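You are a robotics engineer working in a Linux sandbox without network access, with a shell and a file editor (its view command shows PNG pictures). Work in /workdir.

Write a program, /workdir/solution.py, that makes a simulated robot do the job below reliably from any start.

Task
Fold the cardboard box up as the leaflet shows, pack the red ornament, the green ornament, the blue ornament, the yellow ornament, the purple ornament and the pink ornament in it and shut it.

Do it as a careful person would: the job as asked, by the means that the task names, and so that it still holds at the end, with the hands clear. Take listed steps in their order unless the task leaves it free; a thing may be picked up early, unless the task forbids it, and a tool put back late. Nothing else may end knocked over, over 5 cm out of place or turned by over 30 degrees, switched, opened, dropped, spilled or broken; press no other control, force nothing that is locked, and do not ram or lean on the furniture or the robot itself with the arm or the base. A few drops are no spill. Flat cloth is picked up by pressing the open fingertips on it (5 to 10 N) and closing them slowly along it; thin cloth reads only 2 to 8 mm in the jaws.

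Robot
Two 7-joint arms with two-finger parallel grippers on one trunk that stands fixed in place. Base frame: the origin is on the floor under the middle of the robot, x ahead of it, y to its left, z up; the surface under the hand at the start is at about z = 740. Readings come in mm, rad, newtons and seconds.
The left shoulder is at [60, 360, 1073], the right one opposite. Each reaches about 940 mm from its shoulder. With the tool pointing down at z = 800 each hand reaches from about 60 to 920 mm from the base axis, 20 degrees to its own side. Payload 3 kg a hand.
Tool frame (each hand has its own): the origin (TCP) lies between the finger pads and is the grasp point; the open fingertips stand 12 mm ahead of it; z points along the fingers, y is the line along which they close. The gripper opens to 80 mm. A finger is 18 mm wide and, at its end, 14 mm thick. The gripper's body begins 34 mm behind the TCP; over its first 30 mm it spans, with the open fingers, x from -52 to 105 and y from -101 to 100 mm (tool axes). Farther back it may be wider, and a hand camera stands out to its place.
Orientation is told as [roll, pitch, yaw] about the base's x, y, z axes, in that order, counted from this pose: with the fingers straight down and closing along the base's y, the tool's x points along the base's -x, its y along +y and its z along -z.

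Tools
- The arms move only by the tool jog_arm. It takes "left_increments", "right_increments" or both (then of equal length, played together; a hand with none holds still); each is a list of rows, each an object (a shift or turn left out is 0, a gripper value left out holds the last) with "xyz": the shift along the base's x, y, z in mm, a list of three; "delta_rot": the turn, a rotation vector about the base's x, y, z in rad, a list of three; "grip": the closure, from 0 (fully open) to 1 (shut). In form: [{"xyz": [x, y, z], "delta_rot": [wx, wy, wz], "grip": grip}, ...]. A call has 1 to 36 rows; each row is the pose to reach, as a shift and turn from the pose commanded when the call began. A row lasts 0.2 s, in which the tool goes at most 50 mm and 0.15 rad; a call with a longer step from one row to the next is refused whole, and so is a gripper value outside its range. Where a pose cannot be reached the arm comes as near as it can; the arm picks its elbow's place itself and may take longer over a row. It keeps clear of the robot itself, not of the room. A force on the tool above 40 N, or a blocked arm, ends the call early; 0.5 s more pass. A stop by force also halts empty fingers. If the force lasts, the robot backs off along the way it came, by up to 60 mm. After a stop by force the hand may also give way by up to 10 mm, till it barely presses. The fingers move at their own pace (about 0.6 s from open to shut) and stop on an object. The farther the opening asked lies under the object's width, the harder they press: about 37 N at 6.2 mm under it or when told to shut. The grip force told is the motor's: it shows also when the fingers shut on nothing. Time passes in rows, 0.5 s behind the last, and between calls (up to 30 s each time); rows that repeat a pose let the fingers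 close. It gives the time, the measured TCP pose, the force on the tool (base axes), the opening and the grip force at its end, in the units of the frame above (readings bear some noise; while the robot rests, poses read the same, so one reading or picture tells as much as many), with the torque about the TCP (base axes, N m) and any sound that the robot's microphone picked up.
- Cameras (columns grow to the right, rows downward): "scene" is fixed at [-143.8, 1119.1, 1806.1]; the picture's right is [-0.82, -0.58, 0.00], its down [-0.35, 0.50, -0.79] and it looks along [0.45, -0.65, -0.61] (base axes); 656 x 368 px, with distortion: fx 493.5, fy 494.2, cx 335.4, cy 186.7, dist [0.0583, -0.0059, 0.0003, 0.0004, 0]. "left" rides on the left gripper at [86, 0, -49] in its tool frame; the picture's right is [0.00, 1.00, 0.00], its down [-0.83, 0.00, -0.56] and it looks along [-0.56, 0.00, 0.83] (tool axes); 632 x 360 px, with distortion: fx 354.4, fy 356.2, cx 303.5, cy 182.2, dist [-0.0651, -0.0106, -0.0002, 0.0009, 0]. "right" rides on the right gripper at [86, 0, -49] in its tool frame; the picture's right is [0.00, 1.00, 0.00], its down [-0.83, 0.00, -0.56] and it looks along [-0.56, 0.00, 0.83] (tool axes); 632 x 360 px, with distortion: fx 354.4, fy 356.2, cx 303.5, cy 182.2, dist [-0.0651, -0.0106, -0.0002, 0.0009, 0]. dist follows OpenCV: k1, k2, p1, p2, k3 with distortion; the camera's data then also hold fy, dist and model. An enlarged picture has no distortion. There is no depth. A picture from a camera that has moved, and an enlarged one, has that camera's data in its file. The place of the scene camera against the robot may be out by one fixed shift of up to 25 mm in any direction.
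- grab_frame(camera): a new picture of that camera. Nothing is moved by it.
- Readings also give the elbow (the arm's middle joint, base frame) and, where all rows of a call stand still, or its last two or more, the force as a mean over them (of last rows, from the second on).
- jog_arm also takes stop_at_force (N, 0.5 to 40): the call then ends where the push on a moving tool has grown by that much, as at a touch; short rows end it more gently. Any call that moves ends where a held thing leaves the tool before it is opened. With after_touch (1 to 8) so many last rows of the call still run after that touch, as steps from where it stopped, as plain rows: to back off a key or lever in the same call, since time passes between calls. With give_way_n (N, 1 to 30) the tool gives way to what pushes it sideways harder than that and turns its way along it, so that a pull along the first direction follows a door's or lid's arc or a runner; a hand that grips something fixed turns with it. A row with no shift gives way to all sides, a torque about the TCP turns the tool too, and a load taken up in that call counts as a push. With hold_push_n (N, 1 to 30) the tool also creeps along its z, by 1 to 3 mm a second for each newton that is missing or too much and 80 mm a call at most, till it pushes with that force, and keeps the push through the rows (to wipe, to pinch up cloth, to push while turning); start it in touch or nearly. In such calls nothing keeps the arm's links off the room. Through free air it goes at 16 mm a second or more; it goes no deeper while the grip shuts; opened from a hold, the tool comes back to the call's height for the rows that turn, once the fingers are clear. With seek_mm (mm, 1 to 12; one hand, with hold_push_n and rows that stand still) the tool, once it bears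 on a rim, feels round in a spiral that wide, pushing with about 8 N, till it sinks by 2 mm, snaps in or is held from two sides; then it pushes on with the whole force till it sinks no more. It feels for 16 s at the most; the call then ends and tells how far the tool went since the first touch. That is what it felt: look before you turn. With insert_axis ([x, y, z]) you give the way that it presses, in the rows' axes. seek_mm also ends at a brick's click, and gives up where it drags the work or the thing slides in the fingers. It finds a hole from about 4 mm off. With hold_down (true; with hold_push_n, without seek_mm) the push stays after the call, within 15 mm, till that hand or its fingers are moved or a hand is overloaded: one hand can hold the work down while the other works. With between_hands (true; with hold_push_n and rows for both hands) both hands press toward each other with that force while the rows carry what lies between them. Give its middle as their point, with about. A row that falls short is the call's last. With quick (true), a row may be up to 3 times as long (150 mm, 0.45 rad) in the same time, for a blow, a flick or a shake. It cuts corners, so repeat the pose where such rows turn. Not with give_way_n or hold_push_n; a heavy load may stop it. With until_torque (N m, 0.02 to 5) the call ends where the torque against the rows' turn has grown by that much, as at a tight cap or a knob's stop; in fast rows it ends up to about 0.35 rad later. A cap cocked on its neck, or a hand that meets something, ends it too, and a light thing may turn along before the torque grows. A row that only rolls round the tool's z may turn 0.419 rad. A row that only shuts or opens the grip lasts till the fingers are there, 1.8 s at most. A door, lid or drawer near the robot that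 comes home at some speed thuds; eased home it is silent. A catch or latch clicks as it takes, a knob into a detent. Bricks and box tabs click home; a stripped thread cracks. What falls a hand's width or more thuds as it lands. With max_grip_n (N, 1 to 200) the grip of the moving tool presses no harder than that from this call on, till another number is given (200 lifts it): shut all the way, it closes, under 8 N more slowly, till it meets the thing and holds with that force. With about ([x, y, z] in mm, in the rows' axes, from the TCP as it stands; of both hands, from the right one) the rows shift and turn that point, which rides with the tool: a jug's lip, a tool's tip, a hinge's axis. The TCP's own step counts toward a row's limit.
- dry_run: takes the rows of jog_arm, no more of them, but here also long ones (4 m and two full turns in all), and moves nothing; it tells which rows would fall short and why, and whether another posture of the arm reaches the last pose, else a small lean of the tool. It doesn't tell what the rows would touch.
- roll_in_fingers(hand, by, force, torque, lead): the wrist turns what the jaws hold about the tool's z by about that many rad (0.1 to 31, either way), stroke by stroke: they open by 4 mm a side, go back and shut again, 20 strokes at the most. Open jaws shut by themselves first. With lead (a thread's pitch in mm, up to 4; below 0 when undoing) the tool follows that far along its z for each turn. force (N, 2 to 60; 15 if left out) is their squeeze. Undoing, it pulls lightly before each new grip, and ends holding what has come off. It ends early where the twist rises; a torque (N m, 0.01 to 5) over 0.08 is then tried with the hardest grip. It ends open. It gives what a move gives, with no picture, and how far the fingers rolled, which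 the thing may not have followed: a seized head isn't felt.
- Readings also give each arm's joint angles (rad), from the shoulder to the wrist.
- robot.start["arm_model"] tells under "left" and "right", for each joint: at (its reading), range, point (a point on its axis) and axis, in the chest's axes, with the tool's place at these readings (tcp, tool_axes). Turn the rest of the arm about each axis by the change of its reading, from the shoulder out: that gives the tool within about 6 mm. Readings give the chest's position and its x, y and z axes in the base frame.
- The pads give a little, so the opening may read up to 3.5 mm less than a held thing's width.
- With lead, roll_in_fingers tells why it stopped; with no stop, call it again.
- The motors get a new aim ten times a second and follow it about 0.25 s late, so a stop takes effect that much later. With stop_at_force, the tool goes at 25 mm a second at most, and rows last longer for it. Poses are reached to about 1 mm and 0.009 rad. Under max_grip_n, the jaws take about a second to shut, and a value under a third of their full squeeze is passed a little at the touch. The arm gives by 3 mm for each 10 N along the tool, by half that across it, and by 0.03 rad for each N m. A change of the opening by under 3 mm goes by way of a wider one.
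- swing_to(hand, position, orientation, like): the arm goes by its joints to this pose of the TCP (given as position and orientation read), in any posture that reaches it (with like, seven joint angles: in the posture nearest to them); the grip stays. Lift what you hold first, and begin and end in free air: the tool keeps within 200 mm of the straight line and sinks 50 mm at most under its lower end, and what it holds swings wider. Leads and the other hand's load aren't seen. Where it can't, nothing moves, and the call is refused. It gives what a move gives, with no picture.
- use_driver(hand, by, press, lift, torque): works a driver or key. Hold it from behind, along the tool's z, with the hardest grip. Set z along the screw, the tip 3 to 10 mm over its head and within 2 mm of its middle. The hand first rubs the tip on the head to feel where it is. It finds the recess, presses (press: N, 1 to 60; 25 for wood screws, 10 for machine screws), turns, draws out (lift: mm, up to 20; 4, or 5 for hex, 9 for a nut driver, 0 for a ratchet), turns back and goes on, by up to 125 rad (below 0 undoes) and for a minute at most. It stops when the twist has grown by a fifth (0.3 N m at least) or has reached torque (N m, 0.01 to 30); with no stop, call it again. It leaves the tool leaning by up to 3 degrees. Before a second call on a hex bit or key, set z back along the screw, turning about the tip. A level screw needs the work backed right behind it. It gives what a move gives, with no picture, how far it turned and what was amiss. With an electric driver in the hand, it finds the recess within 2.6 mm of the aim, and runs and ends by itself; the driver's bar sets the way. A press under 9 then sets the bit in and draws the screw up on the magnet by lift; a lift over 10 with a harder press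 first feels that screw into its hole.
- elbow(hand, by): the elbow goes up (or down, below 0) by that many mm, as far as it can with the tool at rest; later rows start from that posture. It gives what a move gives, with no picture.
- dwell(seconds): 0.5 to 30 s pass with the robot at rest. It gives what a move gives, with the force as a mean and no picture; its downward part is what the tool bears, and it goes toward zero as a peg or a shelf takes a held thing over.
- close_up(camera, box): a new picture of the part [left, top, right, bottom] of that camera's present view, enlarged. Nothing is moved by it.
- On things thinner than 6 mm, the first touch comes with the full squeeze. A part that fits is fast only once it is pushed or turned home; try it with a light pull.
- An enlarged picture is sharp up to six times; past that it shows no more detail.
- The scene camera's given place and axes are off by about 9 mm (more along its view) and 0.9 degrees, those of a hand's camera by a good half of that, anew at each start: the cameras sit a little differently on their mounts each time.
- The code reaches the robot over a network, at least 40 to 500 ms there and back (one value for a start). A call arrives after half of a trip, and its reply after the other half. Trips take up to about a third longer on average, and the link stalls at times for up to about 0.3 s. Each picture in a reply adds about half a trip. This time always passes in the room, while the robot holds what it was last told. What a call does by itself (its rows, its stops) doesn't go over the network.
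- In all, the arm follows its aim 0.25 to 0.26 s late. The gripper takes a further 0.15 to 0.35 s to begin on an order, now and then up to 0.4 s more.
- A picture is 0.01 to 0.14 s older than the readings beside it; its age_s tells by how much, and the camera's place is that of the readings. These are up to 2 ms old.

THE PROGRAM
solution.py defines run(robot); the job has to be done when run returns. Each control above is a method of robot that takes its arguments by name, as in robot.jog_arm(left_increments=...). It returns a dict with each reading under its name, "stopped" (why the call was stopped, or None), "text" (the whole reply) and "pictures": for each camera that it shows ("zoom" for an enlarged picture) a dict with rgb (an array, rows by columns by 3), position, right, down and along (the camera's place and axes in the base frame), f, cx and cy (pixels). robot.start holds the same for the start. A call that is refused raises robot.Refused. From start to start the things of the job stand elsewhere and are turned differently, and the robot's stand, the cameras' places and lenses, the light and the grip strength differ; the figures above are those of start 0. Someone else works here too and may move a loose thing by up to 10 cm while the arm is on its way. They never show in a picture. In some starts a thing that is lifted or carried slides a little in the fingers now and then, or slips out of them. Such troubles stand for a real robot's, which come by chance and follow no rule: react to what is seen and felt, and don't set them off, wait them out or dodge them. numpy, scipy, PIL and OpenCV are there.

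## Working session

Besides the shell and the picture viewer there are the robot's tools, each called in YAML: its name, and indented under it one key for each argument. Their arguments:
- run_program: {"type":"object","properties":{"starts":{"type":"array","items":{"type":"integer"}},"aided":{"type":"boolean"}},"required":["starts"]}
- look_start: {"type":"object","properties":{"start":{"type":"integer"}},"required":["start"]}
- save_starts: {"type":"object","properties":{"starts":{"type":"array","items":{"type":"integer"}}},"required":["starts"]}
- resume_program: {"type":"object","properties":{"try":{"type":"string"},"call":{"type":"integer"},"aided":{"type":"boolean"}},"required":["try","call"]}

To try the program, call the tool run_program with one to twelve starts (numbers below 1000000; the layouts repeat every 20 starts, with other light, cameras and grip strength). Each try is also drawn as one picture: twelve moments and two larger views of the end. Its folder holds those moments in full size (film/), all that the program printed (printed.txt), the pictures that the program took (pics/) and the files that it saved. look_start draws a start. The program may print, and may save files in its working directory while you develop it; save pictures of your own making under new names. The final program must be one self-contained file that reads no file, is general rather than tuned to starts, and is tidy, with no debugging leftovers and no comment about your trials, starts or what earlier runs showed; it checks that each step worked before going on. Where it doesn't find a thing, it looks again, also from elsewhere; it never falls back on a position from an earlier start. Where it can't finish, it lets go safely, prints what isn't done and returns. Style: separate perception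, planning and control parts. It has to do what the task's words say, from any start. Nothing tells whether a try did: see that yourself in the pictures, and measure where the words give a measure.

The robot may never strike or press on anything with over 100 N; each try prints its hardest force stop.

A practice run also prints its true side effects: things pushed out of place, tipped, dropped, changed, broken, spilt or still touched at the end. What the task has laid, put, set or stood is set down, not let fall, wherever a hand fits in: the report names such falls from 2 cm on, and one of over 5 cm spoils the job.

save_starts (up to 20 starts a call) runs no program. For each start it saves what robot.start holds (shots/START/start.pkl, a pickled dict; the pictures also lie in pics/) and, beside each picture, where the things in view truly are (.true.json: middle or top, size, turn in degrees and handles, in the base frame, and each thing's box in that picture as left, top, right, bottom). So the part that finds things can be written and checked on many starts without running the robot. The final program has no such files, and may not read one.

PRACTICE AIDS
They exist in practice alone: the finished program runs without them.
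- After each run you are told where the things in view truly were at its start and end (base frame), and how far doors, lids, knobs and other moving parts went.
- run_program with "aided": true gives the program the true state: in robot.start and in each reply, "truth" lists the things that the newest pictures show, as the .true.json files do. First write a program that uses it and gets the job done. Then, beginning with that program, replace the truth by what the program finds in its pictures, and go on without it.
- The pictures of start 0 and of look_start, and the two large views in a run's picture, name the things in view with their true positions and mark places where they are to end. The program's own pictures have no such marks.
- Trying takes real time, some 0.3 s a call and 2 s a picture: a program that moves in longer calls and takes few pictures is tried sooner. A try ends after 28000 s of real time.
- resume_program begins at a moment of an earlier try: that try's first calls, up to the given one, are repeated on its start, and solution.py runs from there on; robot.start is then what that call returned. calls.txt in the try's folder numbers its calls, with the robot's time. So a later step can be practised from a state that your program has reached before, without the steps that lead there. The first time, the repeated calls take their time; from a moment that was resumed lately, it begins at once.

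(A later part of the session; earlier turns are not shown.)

View /workdir/m.png

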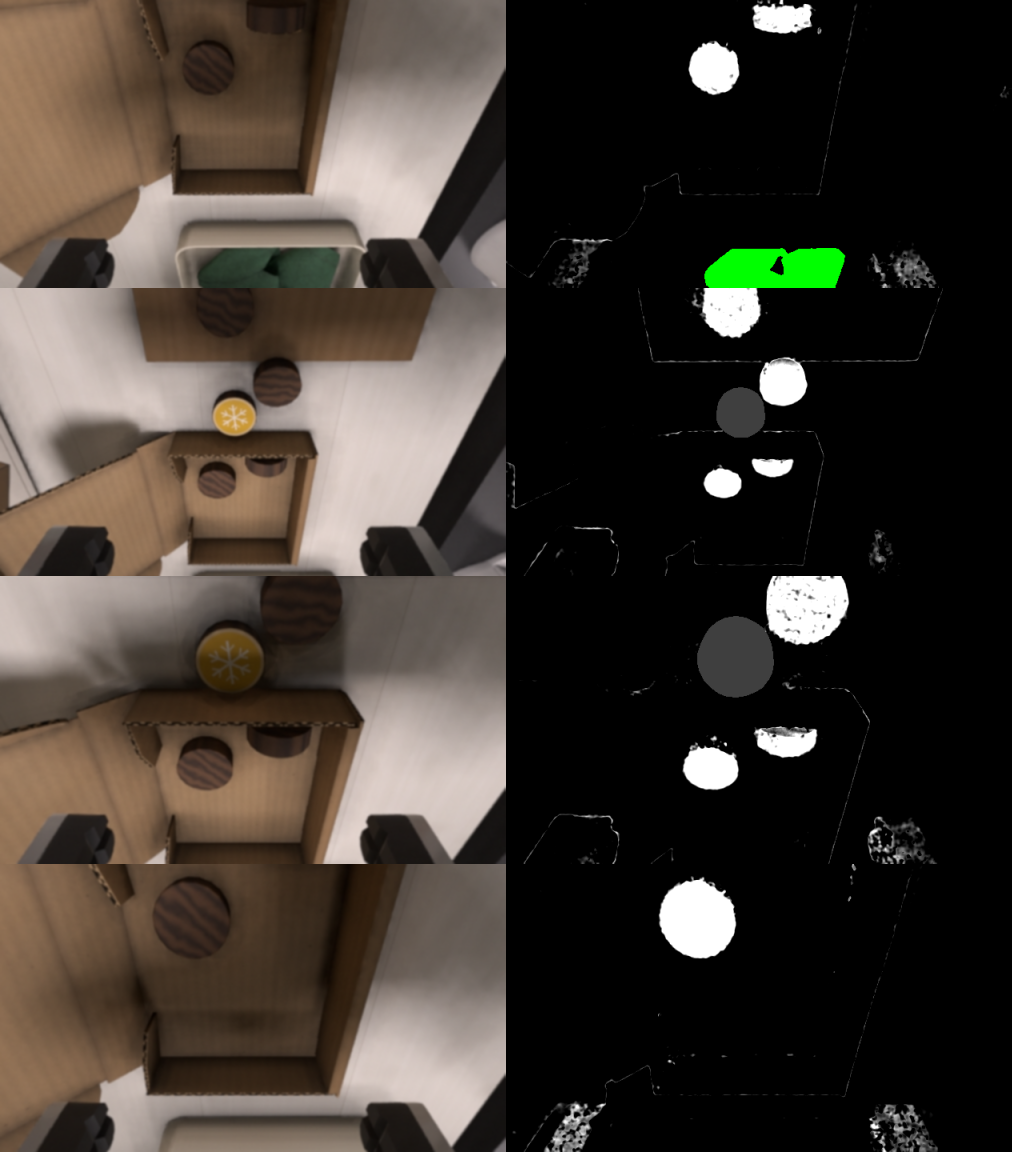

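```bash
cd /workdir && ls && wc -l src/*.py && cat src/24_ornaments.py
```

```text
__pycache__
dev
m.png
m2.png
mk
mk2
ortho.py
pics
runs
shots
sol_079.py
solution.py
src
src_bak_0750
src_bak_1215
src_bak_1335
src_bak_1425
start0
  111 src/00_head.py
  151 src/10_model.py
  243 src/20_perception.py
   44 src/22_room.py
  129 src/24_ornaments.py
  513 src/30_planning.py
   93 src/40_arms.py
  171 src/50_bench.py
  417 src/60_job.py
 1872 total


# ---- The ornaments: wooden discs with a coloured face inside a pale rim

COLOURS = {'red': (0.85, -0.6), 'green': (0.03, 0.62), 'blue': (-0.5, -0.1), 'yellow': (1.0, 0.6),
           'purple': (-0.1, -0.56), 'pink': (0.3, -0.38)}
PLAIN = ((0, 0), (0.25, 0.06), (0.45, 0.08), (0.7, 0.12), (1.0, 0.14))      # white, pale wood and card
FACE_RADIUS = 18.0


def fit_face(view, colour, centre):
    """Fits a level circle to the face's outline.  Returns its centre and the share of the outline that fits.

    Only from near by does the circle's size tell its height.
    """
    ring = circle(60)
    contrast = vec(*COLOURS[colour]) - PLAIN[1]
    strength = ((view.chroma - PLAIN[1]) @ contrast / (contrast @ contrast)).astype(np.float32)
    height, found = centre[2], 0.0
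    slack = 12 if np.linalg.norm(centre - view.place) < 190 else 0.01
    for reach in (7, 3):
        radii = FACE_RADIUS + np.arange(-reach, reach, 0.25)
        pixels = view.project(centre + radii[:, None] * ring[:, None])
        values = np.clip(sample(strength, pixels, np.nan), 0, 1)
        fall = np.nan_to_num(values[:, :-6] - values[:, 6:]) * np.linspace(1, 1.3, len(radii) - 6)
        edge = pixels[np.arange(len(ring)), fall.argmax(1) + 3][fall.max(1) > 0.35]
        if len(edge) < 12:
            return centre, 0.0

        def misses(c):
            return np.append(np.linalg.norm(view.at_height(edge, c[2]) - c, axis=1) - FACE_RADIUS, (c[2] - height) / slack)

        fit = least_squares(misses, centre, loss='cauchy', f_scale=0.4)
        centre, found = fit.x, np.sum(np.abs(fit.fun[:-1]) < 1.2) / len(ring)
    return centre, found


def colour_masks(view):
    shades = vec(*COLOURS.values(), *PLAIN).astype(np.float32)
    nearest = np.sum((view.chroma[..., None, :] - shades) ** 2, -1).argmin(-1)
    return {colour: ((nearest == index) & (view.light > 3.1)).astype(np.uint8) for index, colour in enumerate(COLOURS)}


def round_patches(view, mask, z):
    """The middles of the mask's patches that would be as big as an ornament's face at that height."""
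    closed = cv2.morphologyEx(mask, cv2.MORPH_CLOSE, np.ones((3, 3)))
    for contour in cv2.findContours(closed, cv2.RETR_EXTERNAL, cv2.CHAIN_APPROX_SIMPLE)[0]:
        hull = cv2.convexHull(contour)[:, 0]
        outline = view.at_height(hull.astype(float), z)[:, :2].astype(np.float32)
        middle, radius = cv2.minEnclosingCircle(outline)
        if len(hull) > 4 and 14 < radius < 26 and cv2.contourArea(outline) > 550:
            if mask[cv2.fillConvexPoly(np.zeros_like(mask), hull, 1) > 0].mean() > 0.45:
                yield vec(*middle, z)


def find_ornaments(view, level):
    """The middle of each coloured face in the view; they are expected about that high above the table."""
    faces = {}
    for colour, mask in colour_masks(view).items():
        fits = [fit_face(view, colour, middle) for middle in round_patches(view, mask, TABLE_Z + level)]
        face, found = max(fits, key=lambda fit: fit[1], default=(None, 0))
        if found > 0.45:
            faces[colour] = face
    return faces


# ---- An ornament that has fallen and does not lie face up is found by its bark

def sample_ornament(spacing=5.0):
    """Points spread evenly over an ornament, their normals, and which of them are coloured."""
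    grid = np.mgrid[-20:21:spacing, -20:21:spacing, 0:1].reshape(3, -1).T
    face, back = (grid[np.linalg.norm(grid, axis=1) < radius] for radius in (FACE_RADIUS, ORNAMENT_RADIUS))
    ring = circle(round(2 * math.pi * ORNAMENT_RADIUS / spacing))
    points = [face + ORNAMENT_HEIGHT / 2 * W, back - ORNAMENT_HEIGHT / 2 * W]
    points += [ORNAMENT_RADIUS * ring + k * spacing * W for k in (-1, 0, 1)]
    normals = np.concatenate([0 * face + W, 0 * back - W, ring, ring, ring])
    return np.concatenate(points), normals, np.arange(len(normals)) < len(face)


def stray_maps(view, colour, known):
    """How much each pixel looks like that colour, and like bark that belongs to none of the known faces."""
    chroma = cv2.GaussianBlur(view.chroma, (0, 0), 1)
    tint, green = chroma[..., 0], chroma[..., 1]
    bark = np.clip(np.min([(0.02 - green) / 0.05, (green + 0.3) / 0.08, (tint - 0.12) / 0.1, (view.light - 2.4) / 0.4], 0), 0, 1)
    for face in known:
        rims = view.project(face + np.concatenate([(ORNAMENT_RADIUS + 1) * circle(24) - k * ORNAMENT_HEIGHT * W for k in (0, 1)]))
        cv2.fillConvexPoly(bark, cv2.convexHull(np.clip(rims, -2000, 2000).astype(np.int32)), 0.25)
    return colour_masks(view)[colour].astype(np.float32), bark


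def spot_stray(view, colour, known, places):
    """That one of the places at which the view most likely shows the ornament, if any."""
    patch = np.mgrid[-14:15:4, -14:15:4, 0:1].reshape(3, -1).T
    shares = sample(np.maximum(*stray_maps(view, colour, known)), view.project(places[:, None] + patch)).mean(1)
    return places[shares.argmax()] if shares.max() > 0.55 else None


def fit_stray(views, colour, known, box, spot):
    """The middle and the axis of the ornament near that spot, and how well they fit, from -1 to 1."""
    points, normals, coloured = sample_ornament()
    maps = []
    for view in views:
        pixels = np.mgrid[:view.size[1]:4, :view.size[0]:4][::-1].transpose(1, 2, 0)
        depth = view.meets(pixels.reshape(-1, 2), box)[1].reshape(pixels.shape[:2])
        hidden = (depth < np.linalg.norm(spot - view.place) - 15) & (view.meets(pixels.reshape(-1, 2), box)[0] != 0).reshape(depth.shape)
        shown = cv2.resize((~hidden).astype(np.float32), view.light.shape[::-1])
        maps.append(np.dstack([(2 * image - 1) * shown for image in stray_maps(view, colour, known)]))

    def merits(middles, axes):
        first = unit(np.cross(axes, U + 0.37 * V))
        frames = np.stack([first, np.cross(axes, first), axes], 1)
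        total = 0
        for view, image in zip(views, maps):
            at = middles[:, None] + points @ frames
            facing = np.maximum(np.sum(normals @ frames * unit(view.place - middles)[:, None], 2), 0)
            values = sample(image, view.project(at))
            total += np.sum(facing * np.where(coloured, values[..., 0], values[..., 1]), 1)
        return total / len(views) / 60

    random = np.random.default_rng(0)
    middles, axes = spot[None], W[None]
    for shift, swing, count in ((12, 9, 4000), (5, 0.4, 40), (3, 0.25, 30), (2, 0.15, 20), (1, 0.1, 20), (0.6, 0.05, 20)):
        middles, axes = (np.repeat(x, count, 0) for x in (middles, axes))
        middles, axes = middles + random.normal(0, shift, middles.shape), unit(axes + random.normal(0, swing, axes.shape))
        middles[:, 2] = np.maximum(middles[:, 2], TABLE_Z + half_height(axes))
        found = merits(middles, axes)
        best = np.argsort(-found)[:30]
        middles, axes = middles[best], axes[best]
    return middles[0], axes[0], found[best[0]]
```

```bash
cd /workdir && cat src/60_job.py
```

```text
# ======================================================================================
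# Control: the job, step by step
# ======================================================================================

SIDES = tuple(hand + ' side' for hand in HANDS)
EARS = {hand: (hand + ' front ear', hand + ' back ear') for hand in HANDS}
WINGS = tuple(hand + ' wing' for hand in HANDS)
LID_FOLDS = ('back wall', 'lid', *WINGS)
LIFTED = 17                                     # from this angle on a side can be pushed from beneath
CURLED = {'front wall': 50, 'wall top': 57, 'inner wall': 33}       # how the front strip springs back unless it is latched
LATCHED = {'front wall': 90, 'wall top': 81, 'inner wall': 99}
GRIPPED_FOLDS = (('right', 'right wing'), ('left', 'left wing'), ('left', 'flap'))     # and the hand that grips each


class Folding(Bench):
    """The steps that fold the box up.  Each checks its outcome and raises Mishap if it is to be tried again."""

    def need(self, fold, low, high=360):
        if not low <= self.box.folds[fold] <= high:
            raise Mishap('the %s stands at %.0f degrees' % (fold, self.box.folds[fold]))

    def find_blank(self):
        """Finds the blank roughly from high up.  Returns it and the view."""
        for x, y in ((215, 140), (300, 40), (300, 240)):
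            self.arms.move({'left': Frame(x, y, 0).path([survey_pose((0, 0, 460), 310)])}, rest=1)
            view = self.view('left')
            box = search_box([view], Box(Frame(500, y, 0)), 240, 44)
            box, found = fit_box([view], box, cameras=[self.cameras['left']], reaches=(14, 10, 7, 4))
            if found > WELL_FOUND:
                return box, view
        raise Mishap('the blank is not in sight')

    def survey(self):
        """Finds the blank, learns how the cameras sit and measures the free room round the blank."""
        box, *views = self.find_blank()
        for pose in (survey_pose((-110, 165, 400), 50), watch_pose()):
            self.move({hand: [pose] for hand in HANDS}, frame=Frame(*box.frame.origin[:2], 0))
            views += [self.view(hand) for hand in HANDS]
        self.box, found = fit_box(views, box, cameras=list(self.cameras.values()))
        if found < WELL_FOUND or min(fit_box([view], self.box)[1] for view in views) < FOUND:
            raise Mishap('the blank is not where it was')
        near, far = free_length(views, self.box)
        right, left = free_width(views[1:3], self.box, working_x(near, far, self.box))
        self.room = near, far, lane_middle(self.box.frame.origin[1], right, left)

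    def square_up(self):
        """Slides the flat blank to where both hands have room round it."""
        start, goal = self.box.frame, self.working_frame()
        if start.near(goal, 7, 4):
            return
        self.hover({hand: [shifted(drag_pose(), w=90)] for hand in HANDS})
        self.move({hand: descent(drag_pose()) for hand in HANDS})
        beyond = goal.moved(angle=0.3 * (goal.angle - start.angle))         # the card lags in a turn
        self.slide(dict.fromkeys(HANDS, drag_pose()), beyond, step=1.5)
        self.box = self.box.placed(goal)
        self.stand_by(*HANDS)
        self.look(HANDS)
        if not self.box.frame.near(goal, 7, 4):
            raise Mishap('the blank did not come along')

    def lift_side(self, hand):
        """Bends that side up far enough for a fingertip to get under its edge."""
        side = hand + ' side'
        if self.box.folds[side] >= LIFTED:
            return
        self.hold(OTHER[hand], 'middle')
        come, lift, leave = side_lift_paths(max(self.box.folds[side], 0))
        self.move({hand: come})
        self.move({hand: lift}, hold_push_n=20, insert_axis=(-SIDE[hand] * self.box.frame.axes[:, 1]).tolist())
        self.move({hand: leave}, rest=0)
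        self.release()
        self.stand_by(*HANDS)
        self.look(HANDS, {side: 27})
        self.need(side, LIFTED)

    def crease_side(self, hand):
        """Folds that side far over, with a firm but limited push, so that it springs back upright."""
        other = OTHER[hand]
        up, stop = side_raise_path(self.box.folds[hand + ' side']), side_stop(self.box.folds[other + ' side'])
        come = {hand: side_approach(up[0]), other: side_approach(stop)}
        self.hover({side: path[:1] for side, path in come.items()})
        self.move(come)
        self.move({hand: up, other: [stop]})
        angle, held = 128.0, 0
        for _ in range(14):
            angle = min(angle + np.clip((32 - np.linalg.norm(self.force(hand))) / 2, -2, 8), 167)
            self.move({hand: [side_push(angle)], other: [stop]}, step=1.5, rest=3)
            held += angle > 164
            if held == 3:
                break
        self.move(dict(zip((hand, other), side_leave_paths(stop))), rest=0)
        self.stand_by(*HANDS)
        self.look(HANDS, {hand + ' side': 88, other + ' side': self.box.folds[other + ' side'], **dict.fromkeys(EARS[hand], -20)})
        self.need(hand + ' side', 85)

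    def crease_sides(self):
        """The higher side goes first: a finger holds the better on the other's edge, the lower that is."""
        for hand in sorted(HANDS, key=lambda hand: -self.box.folds[hand + ' side']):
            if self.box.folds[hand + ' side'] < 85:
                self.crease_side(hand)

    def fold_ear(self, side, end):
        """Folds the front (end -1) or back (end 1) ear of that side in."""
        ear = '%s %s ear' % (side, 'front' if end < 0 else 'back')
        hand, grasp, laid_out = side, 'base' if end < 0 else 'corner', list
        if ear == 'left front ear' and self.box.frame.origin[0] < LEFT_REACHES_EAR:
            hand, grasp, laid_out = 'right', 'lid', across
        self.hold(OTHER[hand], grasp)
        if hand != side:
            self.move({hand: [low_pass_pose()]}, rest=0)
        over, back = ear_paths(end)
        self.move({hand: laid_out(over)}, rest=22)
        self.move({hand: laid_out(back)}, rest=0)
        if end < 0:
            push, leave = side_nudge_paths()
            self.move({hand: laid_out(push)}, rest=6)
            self.move({hand: laid_out(leave)}, rest=0)
        self.stand_by(hand)
        self.look([hand], {ear: 92, side + ' side': 88})
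        self.need(ear, 80)

    def lift_front(self):
        hand = 'right'
        self.hold('left', 'base')
        start = strip_pose(-157, -1, -3, outside=True)
        self.move({hand: [shifted(start, w=130), shifted(start, w=70)] + descent(start)})
        self.move({hand: [strip_pose(-147.5, -0.8, -3, outside=True)]}, step=3)
        radius = 78.5
        for low, high in ((0, 8), (8, 18), (18, 30), (30, 43), (43, 56)):
            self.move({hand: [strip_edge(a, radius) for a in np.linspace(low, high, 4)[1:]]}, rest=2)
            radius += np.clip((self.force(hand) @ heading(180 - high) - 4.8) * 0.45, -2, 2)
        self.move({hand: strip_leave_path()}, rest=0)
        self.stand_by(hand, pose=watch_pose(-70))
        self.look([hand], {'front wall': 20})
        self.need('front wall', 10)

    def roll_front(self):
        folds = self.box.folds
        self.hold('left', 'base')
        curled = folds['wall top'] + folds['inner wall'] > 50
        self.move({'right': curled_roll_path(folds['front wall']) if curled else wall_roll_path()})
        self.box = self.box.folded(CURLED)
        self.release()
        self.move({'left': [watch_pose(60, 160, 150)]}, rest=0)
        self.arms.heard = ''
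        self.clamp_inner_wall()
        self.press_tabs_home()
        self.stand_by(*HANDS)
        self.box = self.box.folded(LATCHED)
        self.look(HANDS)

    def clamp_inner_wall(self):
        """Shuts the jaws on both walls, which brings the tabs over their slots."""
        self.move({'right': inner_wall_path()}, rest=0)
        for w in (12.5, 10, 8, 8, 7):
            for path in latch_paths(w):
                self.move({'right': path}, step=4, rest=2)
            if self.pose('right').opening < 13:
                self.move({'right': [latch_pose(w=w, pitch=-3), latch_pose(w=w)]}, rest=2)
                return
        raise Mishap('the tabs are stuck on the floor')

    def press_tabs_home(self):
        """The jaws slide down and take the inner wall along; if that is not enough, the other hand presses on its top."""
        def latched():
            return self.arms.heard.count('click') >= 2

        self.move({'right': [self.aim('right')]}, rest=3, max_grip_n=6)
        self.move({'right': [latch_pose(w=5)]}, step=2)
        for grip, push in ((6, 15), (14, 25), (4, 28)):
            if not latched():
                self.move({'right': [self.aim('right')]}, rest=3, max_grip_n=grip)
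                self.move({'left': [wall_top_press(w) for w in (70, 54, 50)]})
                self.move({'left': [wall_top_press(30)]}, step=1.5, stop_at_force=push)
                self.move({'left': [wall_top_press(60)]}, rest=0)
        self.move({'right': [latch_pose(-46, 6, 0, 40)]}, max_grip_n=200)
        if not latched():
            raise Mishap('the tabs did not click home')

    def raise_back(self):
        self.hold('left', 'wall')
        tipping, lowering, up, down = back_wall_paths()
        self.move(dict(zip(HANDS, tipping)))
        self.move(dict(zip(HANDS, lowering)))
        self.move({'right': up}, rest=20)
        self.move({'right': down}, rest=0)
        self.stand_by('right', pose=lid_watch_pose())
        self.look(['right'], {'back wall': 44, 'lid': 3})
        self.need('back wall', 33)

    def bend_by_grip(self, hand, fold):
        self.hold(OTHER[hand], 'corner')
        grip, bend, leave = (flap_paths if fold == 'flap' else wing_paths)(self.box.folds['back wall'], self.box.folds['lid'])
        self.move({hand: grip}, rest=3)
        if not 1.2 < self.pose(hand).opening < 6:
            raise Mishap('the fingers missed the %s' % fold)
        self.move({hand: bend}, rest=3)
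        self.move({hand: leave}, rest=0)
        self.stand_by(hand, pose=lid_watch_pose())
        self.look([hand], {fold: 52, 'back wall': 44, 'lid': 1})
        self.need(fold, 38)


class Packing(Folding):
    """The steps that put the ornaments in, with the right hand while the left one watches."""

    def __init__(self, robot):
        super().__init__(robot)
        self.loose, self.packed = {}, {}        # the faces' middles: in the base frame; in the box frame

    def reach(self, path, **options):
        return self.move({'right': mirrored('right', path)}, **options)

    def note_ornaments(self, level=22.0):
        """Notes where the ornaments lie that the right hand sees, and returns their colours."""
        faces = find_ornaments(self.view('right'), level)
        for colour, face in faces.items():
            self.forget(colour)
            if in_box(self.box.frame.to_local(face)):
                self.packed[colour] = self.box.frame.to_local(face)
            else:
                self.loose[colour] = face
        return list(faces)

    def forget(self, colour):
        self.loose.pop(colour, None)
        self.packed.pop(colour, None)

    def faces(self):
        return {**{colour: self.box.frame.to_local(face) for colour, face in self.loose.items()}, **self.packed}

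    def find(self, colour):
        for u, v in SEARCH_PLACES:
            if colour not in self.faces():
                self.stand_by('right', pose=watch_pose(u, v, 200))
                self.note_ornaments()
        if colour not in self.faces():
            raise Mishap('the %s ornament is not in sight' % colour)

    def carrying(self):
        return abs(self.pose('right').opening - 2 * ORNAMENT_RADIUS) < 6

    def pick(self, colour):
        """Grips the ornament and returns the pose in which it did."""
        others = self.faces()
        face = others.pop(colour)
        grip = pick_pose(self.box, face, list(others.values()))
        here = mirrored('right', [self.aim('right')])[0]
        way = carry_path(here._replace(opening=grip.opening), grip)[1:2] if abs(here.position[1]) < 130 else []
        self.reach([shifted(pose, w=20) for pose in way] + [at_level(grip, CARRY_LEVEL + 6)])
        self.forget(colour)
        self.note_ornaments()
        seen = self.faces().get(colour)
        if seen is None or np.linalg.norm((seen - face)[:2]) > 15:
            raise Mishap('the %s ornament is not where it was' % colour)
        self.forget(colour)
        grip = grip._replace(position=grip.position + seen - face)
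        self.reach([shifted(grip, w=w) for w in (40, 25)])
        if self.reach([grip], step=4, stop_at_force=6):
            raise Mishap('the fingers met something beside the %s ornament' % colour)
        grip = grip._replace(opening=SHUT)
        self.reach([grip], max_grip_n=20)
        if not self.carrying():
            raise Mishap('the fingers missed the %s ornament' % colour)
        return grip

    def set_down(self, pose):
        """Lowers the ornament from above till it bears on something, and lets go there if that is low enough."""
        path = [at_level(pose, CARRY_LEVEL - 1), shifted(pose, w=14)] + descent(shifted(pose, w=-3))[2:]
        self.reach([step._replace(opening=SHUT) for step in path], step=5, stop_at_force=3)
        height = self.pose('right').position[2] - pose.position[2]
        if height > 12:
            raise Mishap('something is in the way, %.0f mm above the ornament\'s place' % height)
        here = self.aim('right')._replace(opening=PUT_OPENING)
        self.move({'right': [here]})
        self.move({'right': [shifted(here, w=12), at_level(here, CARRY_LEVEL + 6)]})

    def pack(self, colour):
        self.find(colour)
        if colour in self.packed and well_packed(self.packed[colour]):
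            return
        grip = self.pick(colour)
        try:
            slot = put_pose(self.box, list(self.packed.values()))
            self.reach(carry_path(grip, slot))
            self.box = self.box.placed(self.check_place(HANDS))
            if not self.carrying():
                raise Mishap('the %s ornament slipped out of the fingers' % colour)
            self.set_down(slot)
        except Trouble:
            if self.carrying() and self.aim('right').opening == SHUT:
                self.reach(carry_path(mirrored('right', [self.aim('right')])[0], grip))
                self.set_down(grip)
            raise
        self.packed[colour] = slot.position - (TIP - GRIP_DEPTH) * W
        self.note_ornaments(FLOOR + ORNAMENT_HEIGHT)

    def pack_all(self):
        """Packs what isn't in the box yet and then looks in."""
        self.leave_in_place()
        self.stand_by('left', pose=watch_pose(20, 180, 300))
        for colour in COLOURS:
            self.pack(colour)
        self.stand_by('right', pose=watch_pose(0, 30, 200))
        self.look(HANDS)
        self.packed = {}
        self.note_ornaments(FLOOR + ORNAMENT_HEIGHT)
        for colour in COLOURS:
            if colour not in self.packed or not well_packed(self.packed[colour]):
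                raise Mishap('the %s ornament does not lie well in the box' % colour)


class Job(Packing):
    """The steps that shut the box, and the order of all steps."""

    def put_wings_in(self):
        self.leave_in_place(LID_FOLDS)
        for hand, fold in GRIPPED_FOLDS:
            if self.box.folds[fold] < 35:
                self.bend_by_grip(hand, fold)
                return self.put_wings_in()
        come, over = lid_raise_paths(self.box.folds['back wall'], self.box.folds['lid'])
        self.hover({hand: path[:1] for hand, path in zip(HANDS, come)})
        self.move(dict(zip(HANDS, come)))
        self.move({'left': over})
        self.move({'right': stop_to_wing_path()})
        squeeze, lower, leave = (dict(zip(HANDS, paths)) for paths in wings_in_paths())
        self.move(squeeze)
        if self.move(lower, stop_at_force=15):
            raise Mishap('a wing did not go in')
        self.move(leave)
        self.stand_by(*HANDS)
        self.box = self.box.placed(self.box.frame.moved(u=5))
        self.look(HANDS, dict(zip(LID_FOLDS, (90, 73, 88, 88))))
        self.need('lid', 62)
        for wing in WINGS:
            self.need(wing, 82)

    def tuck_flap(self):
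        come, tuck = flap_tuck_paths(self.box.folds['lid'])
        self.hover({hand: path[:1] for hand, path in zip(HANDS, come)})
        self.move(dict(zip(HANDS, come)))
        self.move({'right': tuck})
        self.move({'left': back_stop_leave_path()}, rest=0)
        self.stand_by(*HANDS)
        self.look(HANDS, {'lid': 80, 'flap': 96})
        self.need('lid', 77)
        self.need('flap', 78)

    def shut_lid(self):
        press, leave = lid_shut_paths()
        self.hover({'right': [shifted(press[0], w=50)]})
        self.move({'right': press}, rest=10)
        self.move({'right': leave}, rest=0)
        self.stand_by(*HANDS)
        self.box = self.box.folded({'flap': 90})
        self.look(HANDS, {'lid': 90})
        self.need('lid', 85)

    def steps(self):
        """What each step does, the step, and the folds that may have changed if it goes wrong."""
        return [('find the blank', self.survey, None),
                ('square the blank up', self.square_up, ()),
                *[('lift the %s side' % hand, partial(self.lift_side, hand), SIDES) for hand in HANDS],
                ('fold the sides up', self.crease_sides, SIDES + EARS['left'] + EARS['right']),
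                *[('fold the %s front ear in' % hand, partial(self.fold_ear, hand, -1), (hand + ' front ear',)) for hand in HANDS],
                ('lift the front wall', self.lift_front, ('front wall',)),
                ('roll the front wall over', self.roll_front, ('front wall', 'wall top')),
                *[('fold the %s back ear in' % hand, partial(self.fold_ear, hand, 1), (hand + ' back ear',)) for hand in HANDS],
                ('raise the back wall', self.raise_back, ('back wall', 'lid')),
                *[('fold the ' + fold, partial(self.bend_by_grip, hand, fold), ('back wall', 'lid', fold)) for hand, fold in GRIPPED_FOLDS],
                ('pack the ornaments', self.pack_all, ()),
                ('put the wings in', self.put_wings_in, LID_FOLDS),
                ('tuck the flap in', self.tuck_flap, ('lid', 'flap')),
                ('shut the lid', self.shut_lid, ('lid',))]

    def let_go(self):
        """Opens the jaws a little where they are, and draws both hands back."""
        for hand in HANDS:
            pose = self.aim(hand)._replace(opening=min(self.pose(hand).opening + 8, OPEN))
            if hand != self.holder and pose.position[2] < 220:
                with suppress(Mishap):
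                    self.move({hand: [pose]}, max_grip_n=200)
                    self.move({hand: [shifted(pose, *-40 * pose.axes[:, 2])]}, rest=0)
        if self.holder:
            self.stand_by(OTHER[self.holder], pose=self.watching())
        self.release()
        self.stand_by(*HANDS, pose=self.watching())

    def attempt(self, step, folds, tries=5):
        self.doubted = None
        for tried in range(1, tries + 1):
            try:
                if tried > 1 and folds is not None:
                    self.let_go()
                    self.look(HANDS, {fold: self.box.folds[fold] for fold in folds})
                return step()
            except Mishap as mishap:
                print('Try %d: %s.' % (tried, mishap))
        raise Trouble('it went wrong %d times' % tries)


def run(robot):
    job = Job(robot)
    steps = job.steps()
    for done, (task, step, folds) in enumerate(steps):
        try:
            job.attempt(step, folds)
        except (Trouble, robot.Refused) as trouble:
            print('Could not %s: %s.' % (task, trouble))
            print('Not done: %s.' % ', '.join(task for task, *_ in steps[done:]))
            with suppress(Trouble, robot.Refused):
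                job.let_go()
            return
    print('The box is folded, packed and shut.')
```

```bash
cd /workdir && cat /tmp/c.py; cat dev/d4.py; cat dev/t.py; cat dev/chk.py
```

```text
exec(open('/workdir/dev/chk.py').read())
L,Vs,S,ST=prepare2('078_start22'); box=ST[max(ST)]
T={t['name']:t for l in L for t in l[4].get('truth') or []}
C={c:vec(*T[c+' ornament']['centre']) for c in COLOURS}
ims=[]
for n in (81,85,91,94):
    v=Vs[n]; F=find_ornaments(v,20); print(n,list(F))
    cm,b=stray_maps(v,'green',list(F.values()))
    im=np.clip(v.rgb,0,255); ims+= [im.astype(np.uint8), np.dstack([b*255,np.maximum(b,cm)*255,b*255]).astype(np.uint8)]
sheet(ims,cols=2,scale=0.8)
for c,ns in (('red',(85,91)),('green',(81,94)),('green',(82,94)),('blue',(81,94)),('blue',(82,94)),('purple',(85,97)),('yellow',(85,91))):
    known=[C[k]+8*W for k in ('red','blue','purple','yellow','pink') if k!=c]
    t=time.time(); m,a,f=fit_stray([Vs[n] for n in ns],c,known,box,C[c]+vec(5,8,0)); print(c,ns,m-C[c],a,'tilt %.0f/%s'%(np.degrees(np.arccos(a[2])),T[c+' ornament'].get('tilt')),round(f,2),round(time.time()-t,1))
def main(robot):
    J = resumed(robot, '077_start22', 263)
    J.stand_by('left', pose=watch_pose(20, 180, 300))
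    def report():
        T = J.spy.truth
        J.spy.out('%d ' % J.spy.n + ' '.join('%s %s t%s' % (c[:3], np.round(J.box.frame.to_local(vec(*T[c + ' ornament']['centre']))).astype(int), T[c + ' ornament'].get('tilt')) for c in COLOURS if c + ' ornament' in T))
    for colour, (u, v), moving in (('red', (-30, -96), 0), ('green', (-25, -80), 0), ('blue', (25, -72), 0), ('yellow', (10, -10), 1), ('purple', (0, 0), 0)):
        try:
            J.loose = {}; J.find(colour)
            grip = J.pick(colour)
            end = ornament_grip(vec(u, v, 22), 0, SHUT) if colour != 'purple' else ornament_grip(J.faces()['pink'] + vec(-12, 24, 0), 0, SHUT)
            path = carry_path(grip, end)
            if moving:
                J.reach(path[:2]); J.reach([path[2]._replace(opening=60)], step=40)
            else:
                J.reach(path); J.reach([path[2]._replace(opening=60)])
            J.reach([at_level(end, 80)._replace(opening=60)]); J.view('right')
            J.stand_by('right', pose=watch_pose(0, 30, 200)); J.view('right'); J.view('left'); report()
        except Trouble as e: J.spy.out(str(e))
    for u, v, w in ((0, 170, 200), (0, 300, 200), (0, 100, 130), (0, 0, 130), (0, 220, 130)):
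        J.stand_by('right', pose=watch_pose(u, v, w)); J.view('right')
    report()


# ---- dev: the real program, with the truth printed beside its estimates
def tname(n): return 'cardboard box ' + n.replace(' wing', ' lid wing').replace('flap', 'lid flap')
def short(n): return ''.join(w[0] for w in n.split())
_fit = fit_box
def fit_box(*a, **k):
    r = _fit(*a, **k); fit_box.found = r[1]; fit_box.box = r[0]; return r
class DevJob(Job):
    def __init__(s, robot):
        super().__init__(robot); s.spy = robot
    def say(s, what):
        T = s.spy.truth; e = ''
        if 'cardboard box' in T:
            B = s.spy.box(); f = fit_box.box.frame; e = 'err %s %.1f' % (B.to_local(f.origin)[:2], f.angle - B.angle)
        s.spy.out('%3d %4.0fs %s found %.2f %s' % (s.spy.n, s.arms.reading['clock'], what, fit_box.found, e))
    def look(s, hands, expected=None):
        try: super().look(hands, expected)
        finally:
            T = s.spy.truth; s.spy.state(s)
            s.say('look %s ' % ''.join(h[0] for h in hands) + ' '.join('%s %.0f/%s' % (short(n), s.box.folds[n], '%.0f' % T[tname(n)]['now'] + '?' * (T[tname(n)]['n'] <= s.spy.n - len(hands)) if tname(n) in T else '-') for n in expected or ()))
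    def check_place(s, hands):
        try: return super().check_place(hands)
        finally: s.spy.state(s); s.say('check')
    def note_ornaments(s, *a):
        r = super().note_ornaments(*a); T = s.spy.truth; F = s.faces(); out = []
        for c in r:
            t = T.get(c + ' ornament'); p = s.box.frame.to_base(F[c])
            out.append('%s %s' % (c[:3], p - t['centre'] - vec(0, 0, 8) if t else F[c]))
        s.spy.out('%3d orn ' % s.spy.n + ' '.join(out) + (' | ' + ' '.join(str(np.round(p[:2]).astype(int)) for p in s.packed.values()) if len(r) == 6 else '')); return r
    def attempt(s, step, folds, **k):
        f = getattr(step, 'func', step); s.spy.tag = ' '.join([f.__name__] + [str(x) for x in getattr(step, 'args', ())]); s.spy.out('== ' + s.spy.tag)
        return super().attempt(step, folds, **k)
def go(J, first=0, last=99):
    try:
        for task, step, folds in J.steps()[first:last]: J.attempt(step, folds)
    except Trouble as e:
        print('TROUBLE', e); J.let_go(); return
    print('ALL DONE %.0f s' % J.arms.reading['clock'])
def resumed(robot, run, call):
    """job state as it was at that call of that run"""
    J = DevJob(robot); S = [s for n, s in pickle.load(open('/workdir/runs/%s/states.pkl' % run, 'rb')) if n <= call][-1]
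    J.box = Box(Frame(*S['frame']), S['folds']); J.holder, J.grasp, J.loose, J.packed = S['holder'], S.get('grasp'), S['loose'], S['packed']
    if J.box.folds['inner wall'] > 80: J.box = J.box.folded({'front wall': 90, 'wall top': 81, 'inner wall': 99})
    J.room = S['room'] if 'room' in S else (S['ff'][0] - 170, S['ff'][0] + 277, S['ff'][1])
    for h in HANDS: J.cameras[h].mount, J.cameras[h].white = S['cams'][h]
    return J
def tell(J, what=''):
    B = J.spy.box(); o = ''
    for h in HANDS:
        p = J.arms.pose(h); o += ' | %s %s F%s' % (h[0], B.to_local(p.position + TIP * p.axes[:, 2]), np.round(J.arms.force(h) @ B.axes).astype(int))
    T = ' '.join(short(k[14:]) + '%.0f' % t['now'] for k, t in sorted(J.spy.truth.items()) if 'now' in t and t['n'] == J.spy.n and abs(t['now']) > .6)
    J.spy.out('%d %s%s %s box %s' % (J.spy.n, what, o, T, J.box.frame.to_local(vec(*J.spy.truth['cardboard box']['centre']))))
"""offline check of fold estimates against the truth"""
exec(open('/workdir/dev/off.py').read())
def tname(n): return 'cardboard box ' + n.replace(' wing', ' lid wing').replace('flap', 'lid flap')
def states(L):
    S={}; T={}
    for n,tag,name,kw,d in L:
        for t in d.get('truth') or []: T[t['name']]=t
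        if 'cardboard box' in T:
            t=T['cardboard box']; S[n]=Box(Frame(*t['centre'][:2],t['yaw']+90),{k:T[tname(k)]['now'] for k in NAMES if tname(k) in T})
    return S
def prepare(run):
    L=load(run); cams={h:Camera() for h in HANDS}; Vs=views_of(L,cams); S=states(L)
    fit_box(Vs[:5],S[Vs[4].n],cameras=list(cams.values()))
    return L,{v.n:v for v in Vs},S
def prepare2(run):
    """views by call, true states, and the program's own states"""
    L=load(run); ST=pickle.load(open(glob.glob(f'/workdir/runs/{run}*/states.pkl')[0],'rb')); cams={h:Camera() for h in HANDS}
    for h in HANDS: cams[h].mount,cams[h].white=ST[-1][1]['cams'][h]
    return L,{v.n:v for v in views_of(L,cams)},states(L),{n:Box(Frame(*s['frame']),s['folds']) for n,s in ST}
def wire(v,box,z=1):
    im=cv2.resize(np.clip(v.rgb*1.2,0,255).astype(np.uint8),None,fx=z,fy=z,interpolation=cv2.INTER_CUBIC)
    m,f,rim=projected_edges(v,box); px=v.project(m); ok=v.contains(px)&(v.meets(px,box)[1]>np.linalg.norm(m-v.eye()[0],axis=1)-6)
    for p in px[ok]: cv2.circle(im,tuple(((p+.5)*z*16-8).astype(int)),12,(0,255,255),-1,cv2.LINE_AA,4)
    return im
def dump(run,a,b,hands='lr'):
    L=load(run); S=states(L)
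    for n,tag,name,kw,d in L[a:b+1]:
        if name=='grab_frame': continue
        F=S[n].frame; o=''
        for h in HANDS:
            if h[0] in hands:
                p=rpose(d,h); o+=' | %s %s o%.1f F%s'%(h[0],np.round(F.to_local(p.position+TIP*p.axes[:,2]),1),p.opening,np.round(vec(*d[h+'_wrist_force'])@F.axes).astype(int))
        T=' '.join(''.join(w[0] for w in t['name'].split()[2:])+'%.0f'%t['now'] for t in d.get('truth') or [] if 'now' in t and abs(t['now'])>.6)
        print(n,name[:3],''.join(k[0]+str(len(v)) for k,v in kw.items() if 'incr' in k),o,T,(d.get('stopped') or '')[:50])
def moves(run,key,tol=2,a=0,b=9999):
    """calls at which a thing is first seen at a new place"""
    last=None
    for n,tag,name,kw,d in load(run)[a:b+1]:
        for t in d.get('truth') or []:
            if t['name']==key:
                c=vec(*t['centre'])
                if last is None or np.abs(c-last[1]).max()>tol: print(key,'%s->%d'%(last and seen,n),tag,c,'tilt',t.get('tilt')); last=(n,c)
                seen=n
```

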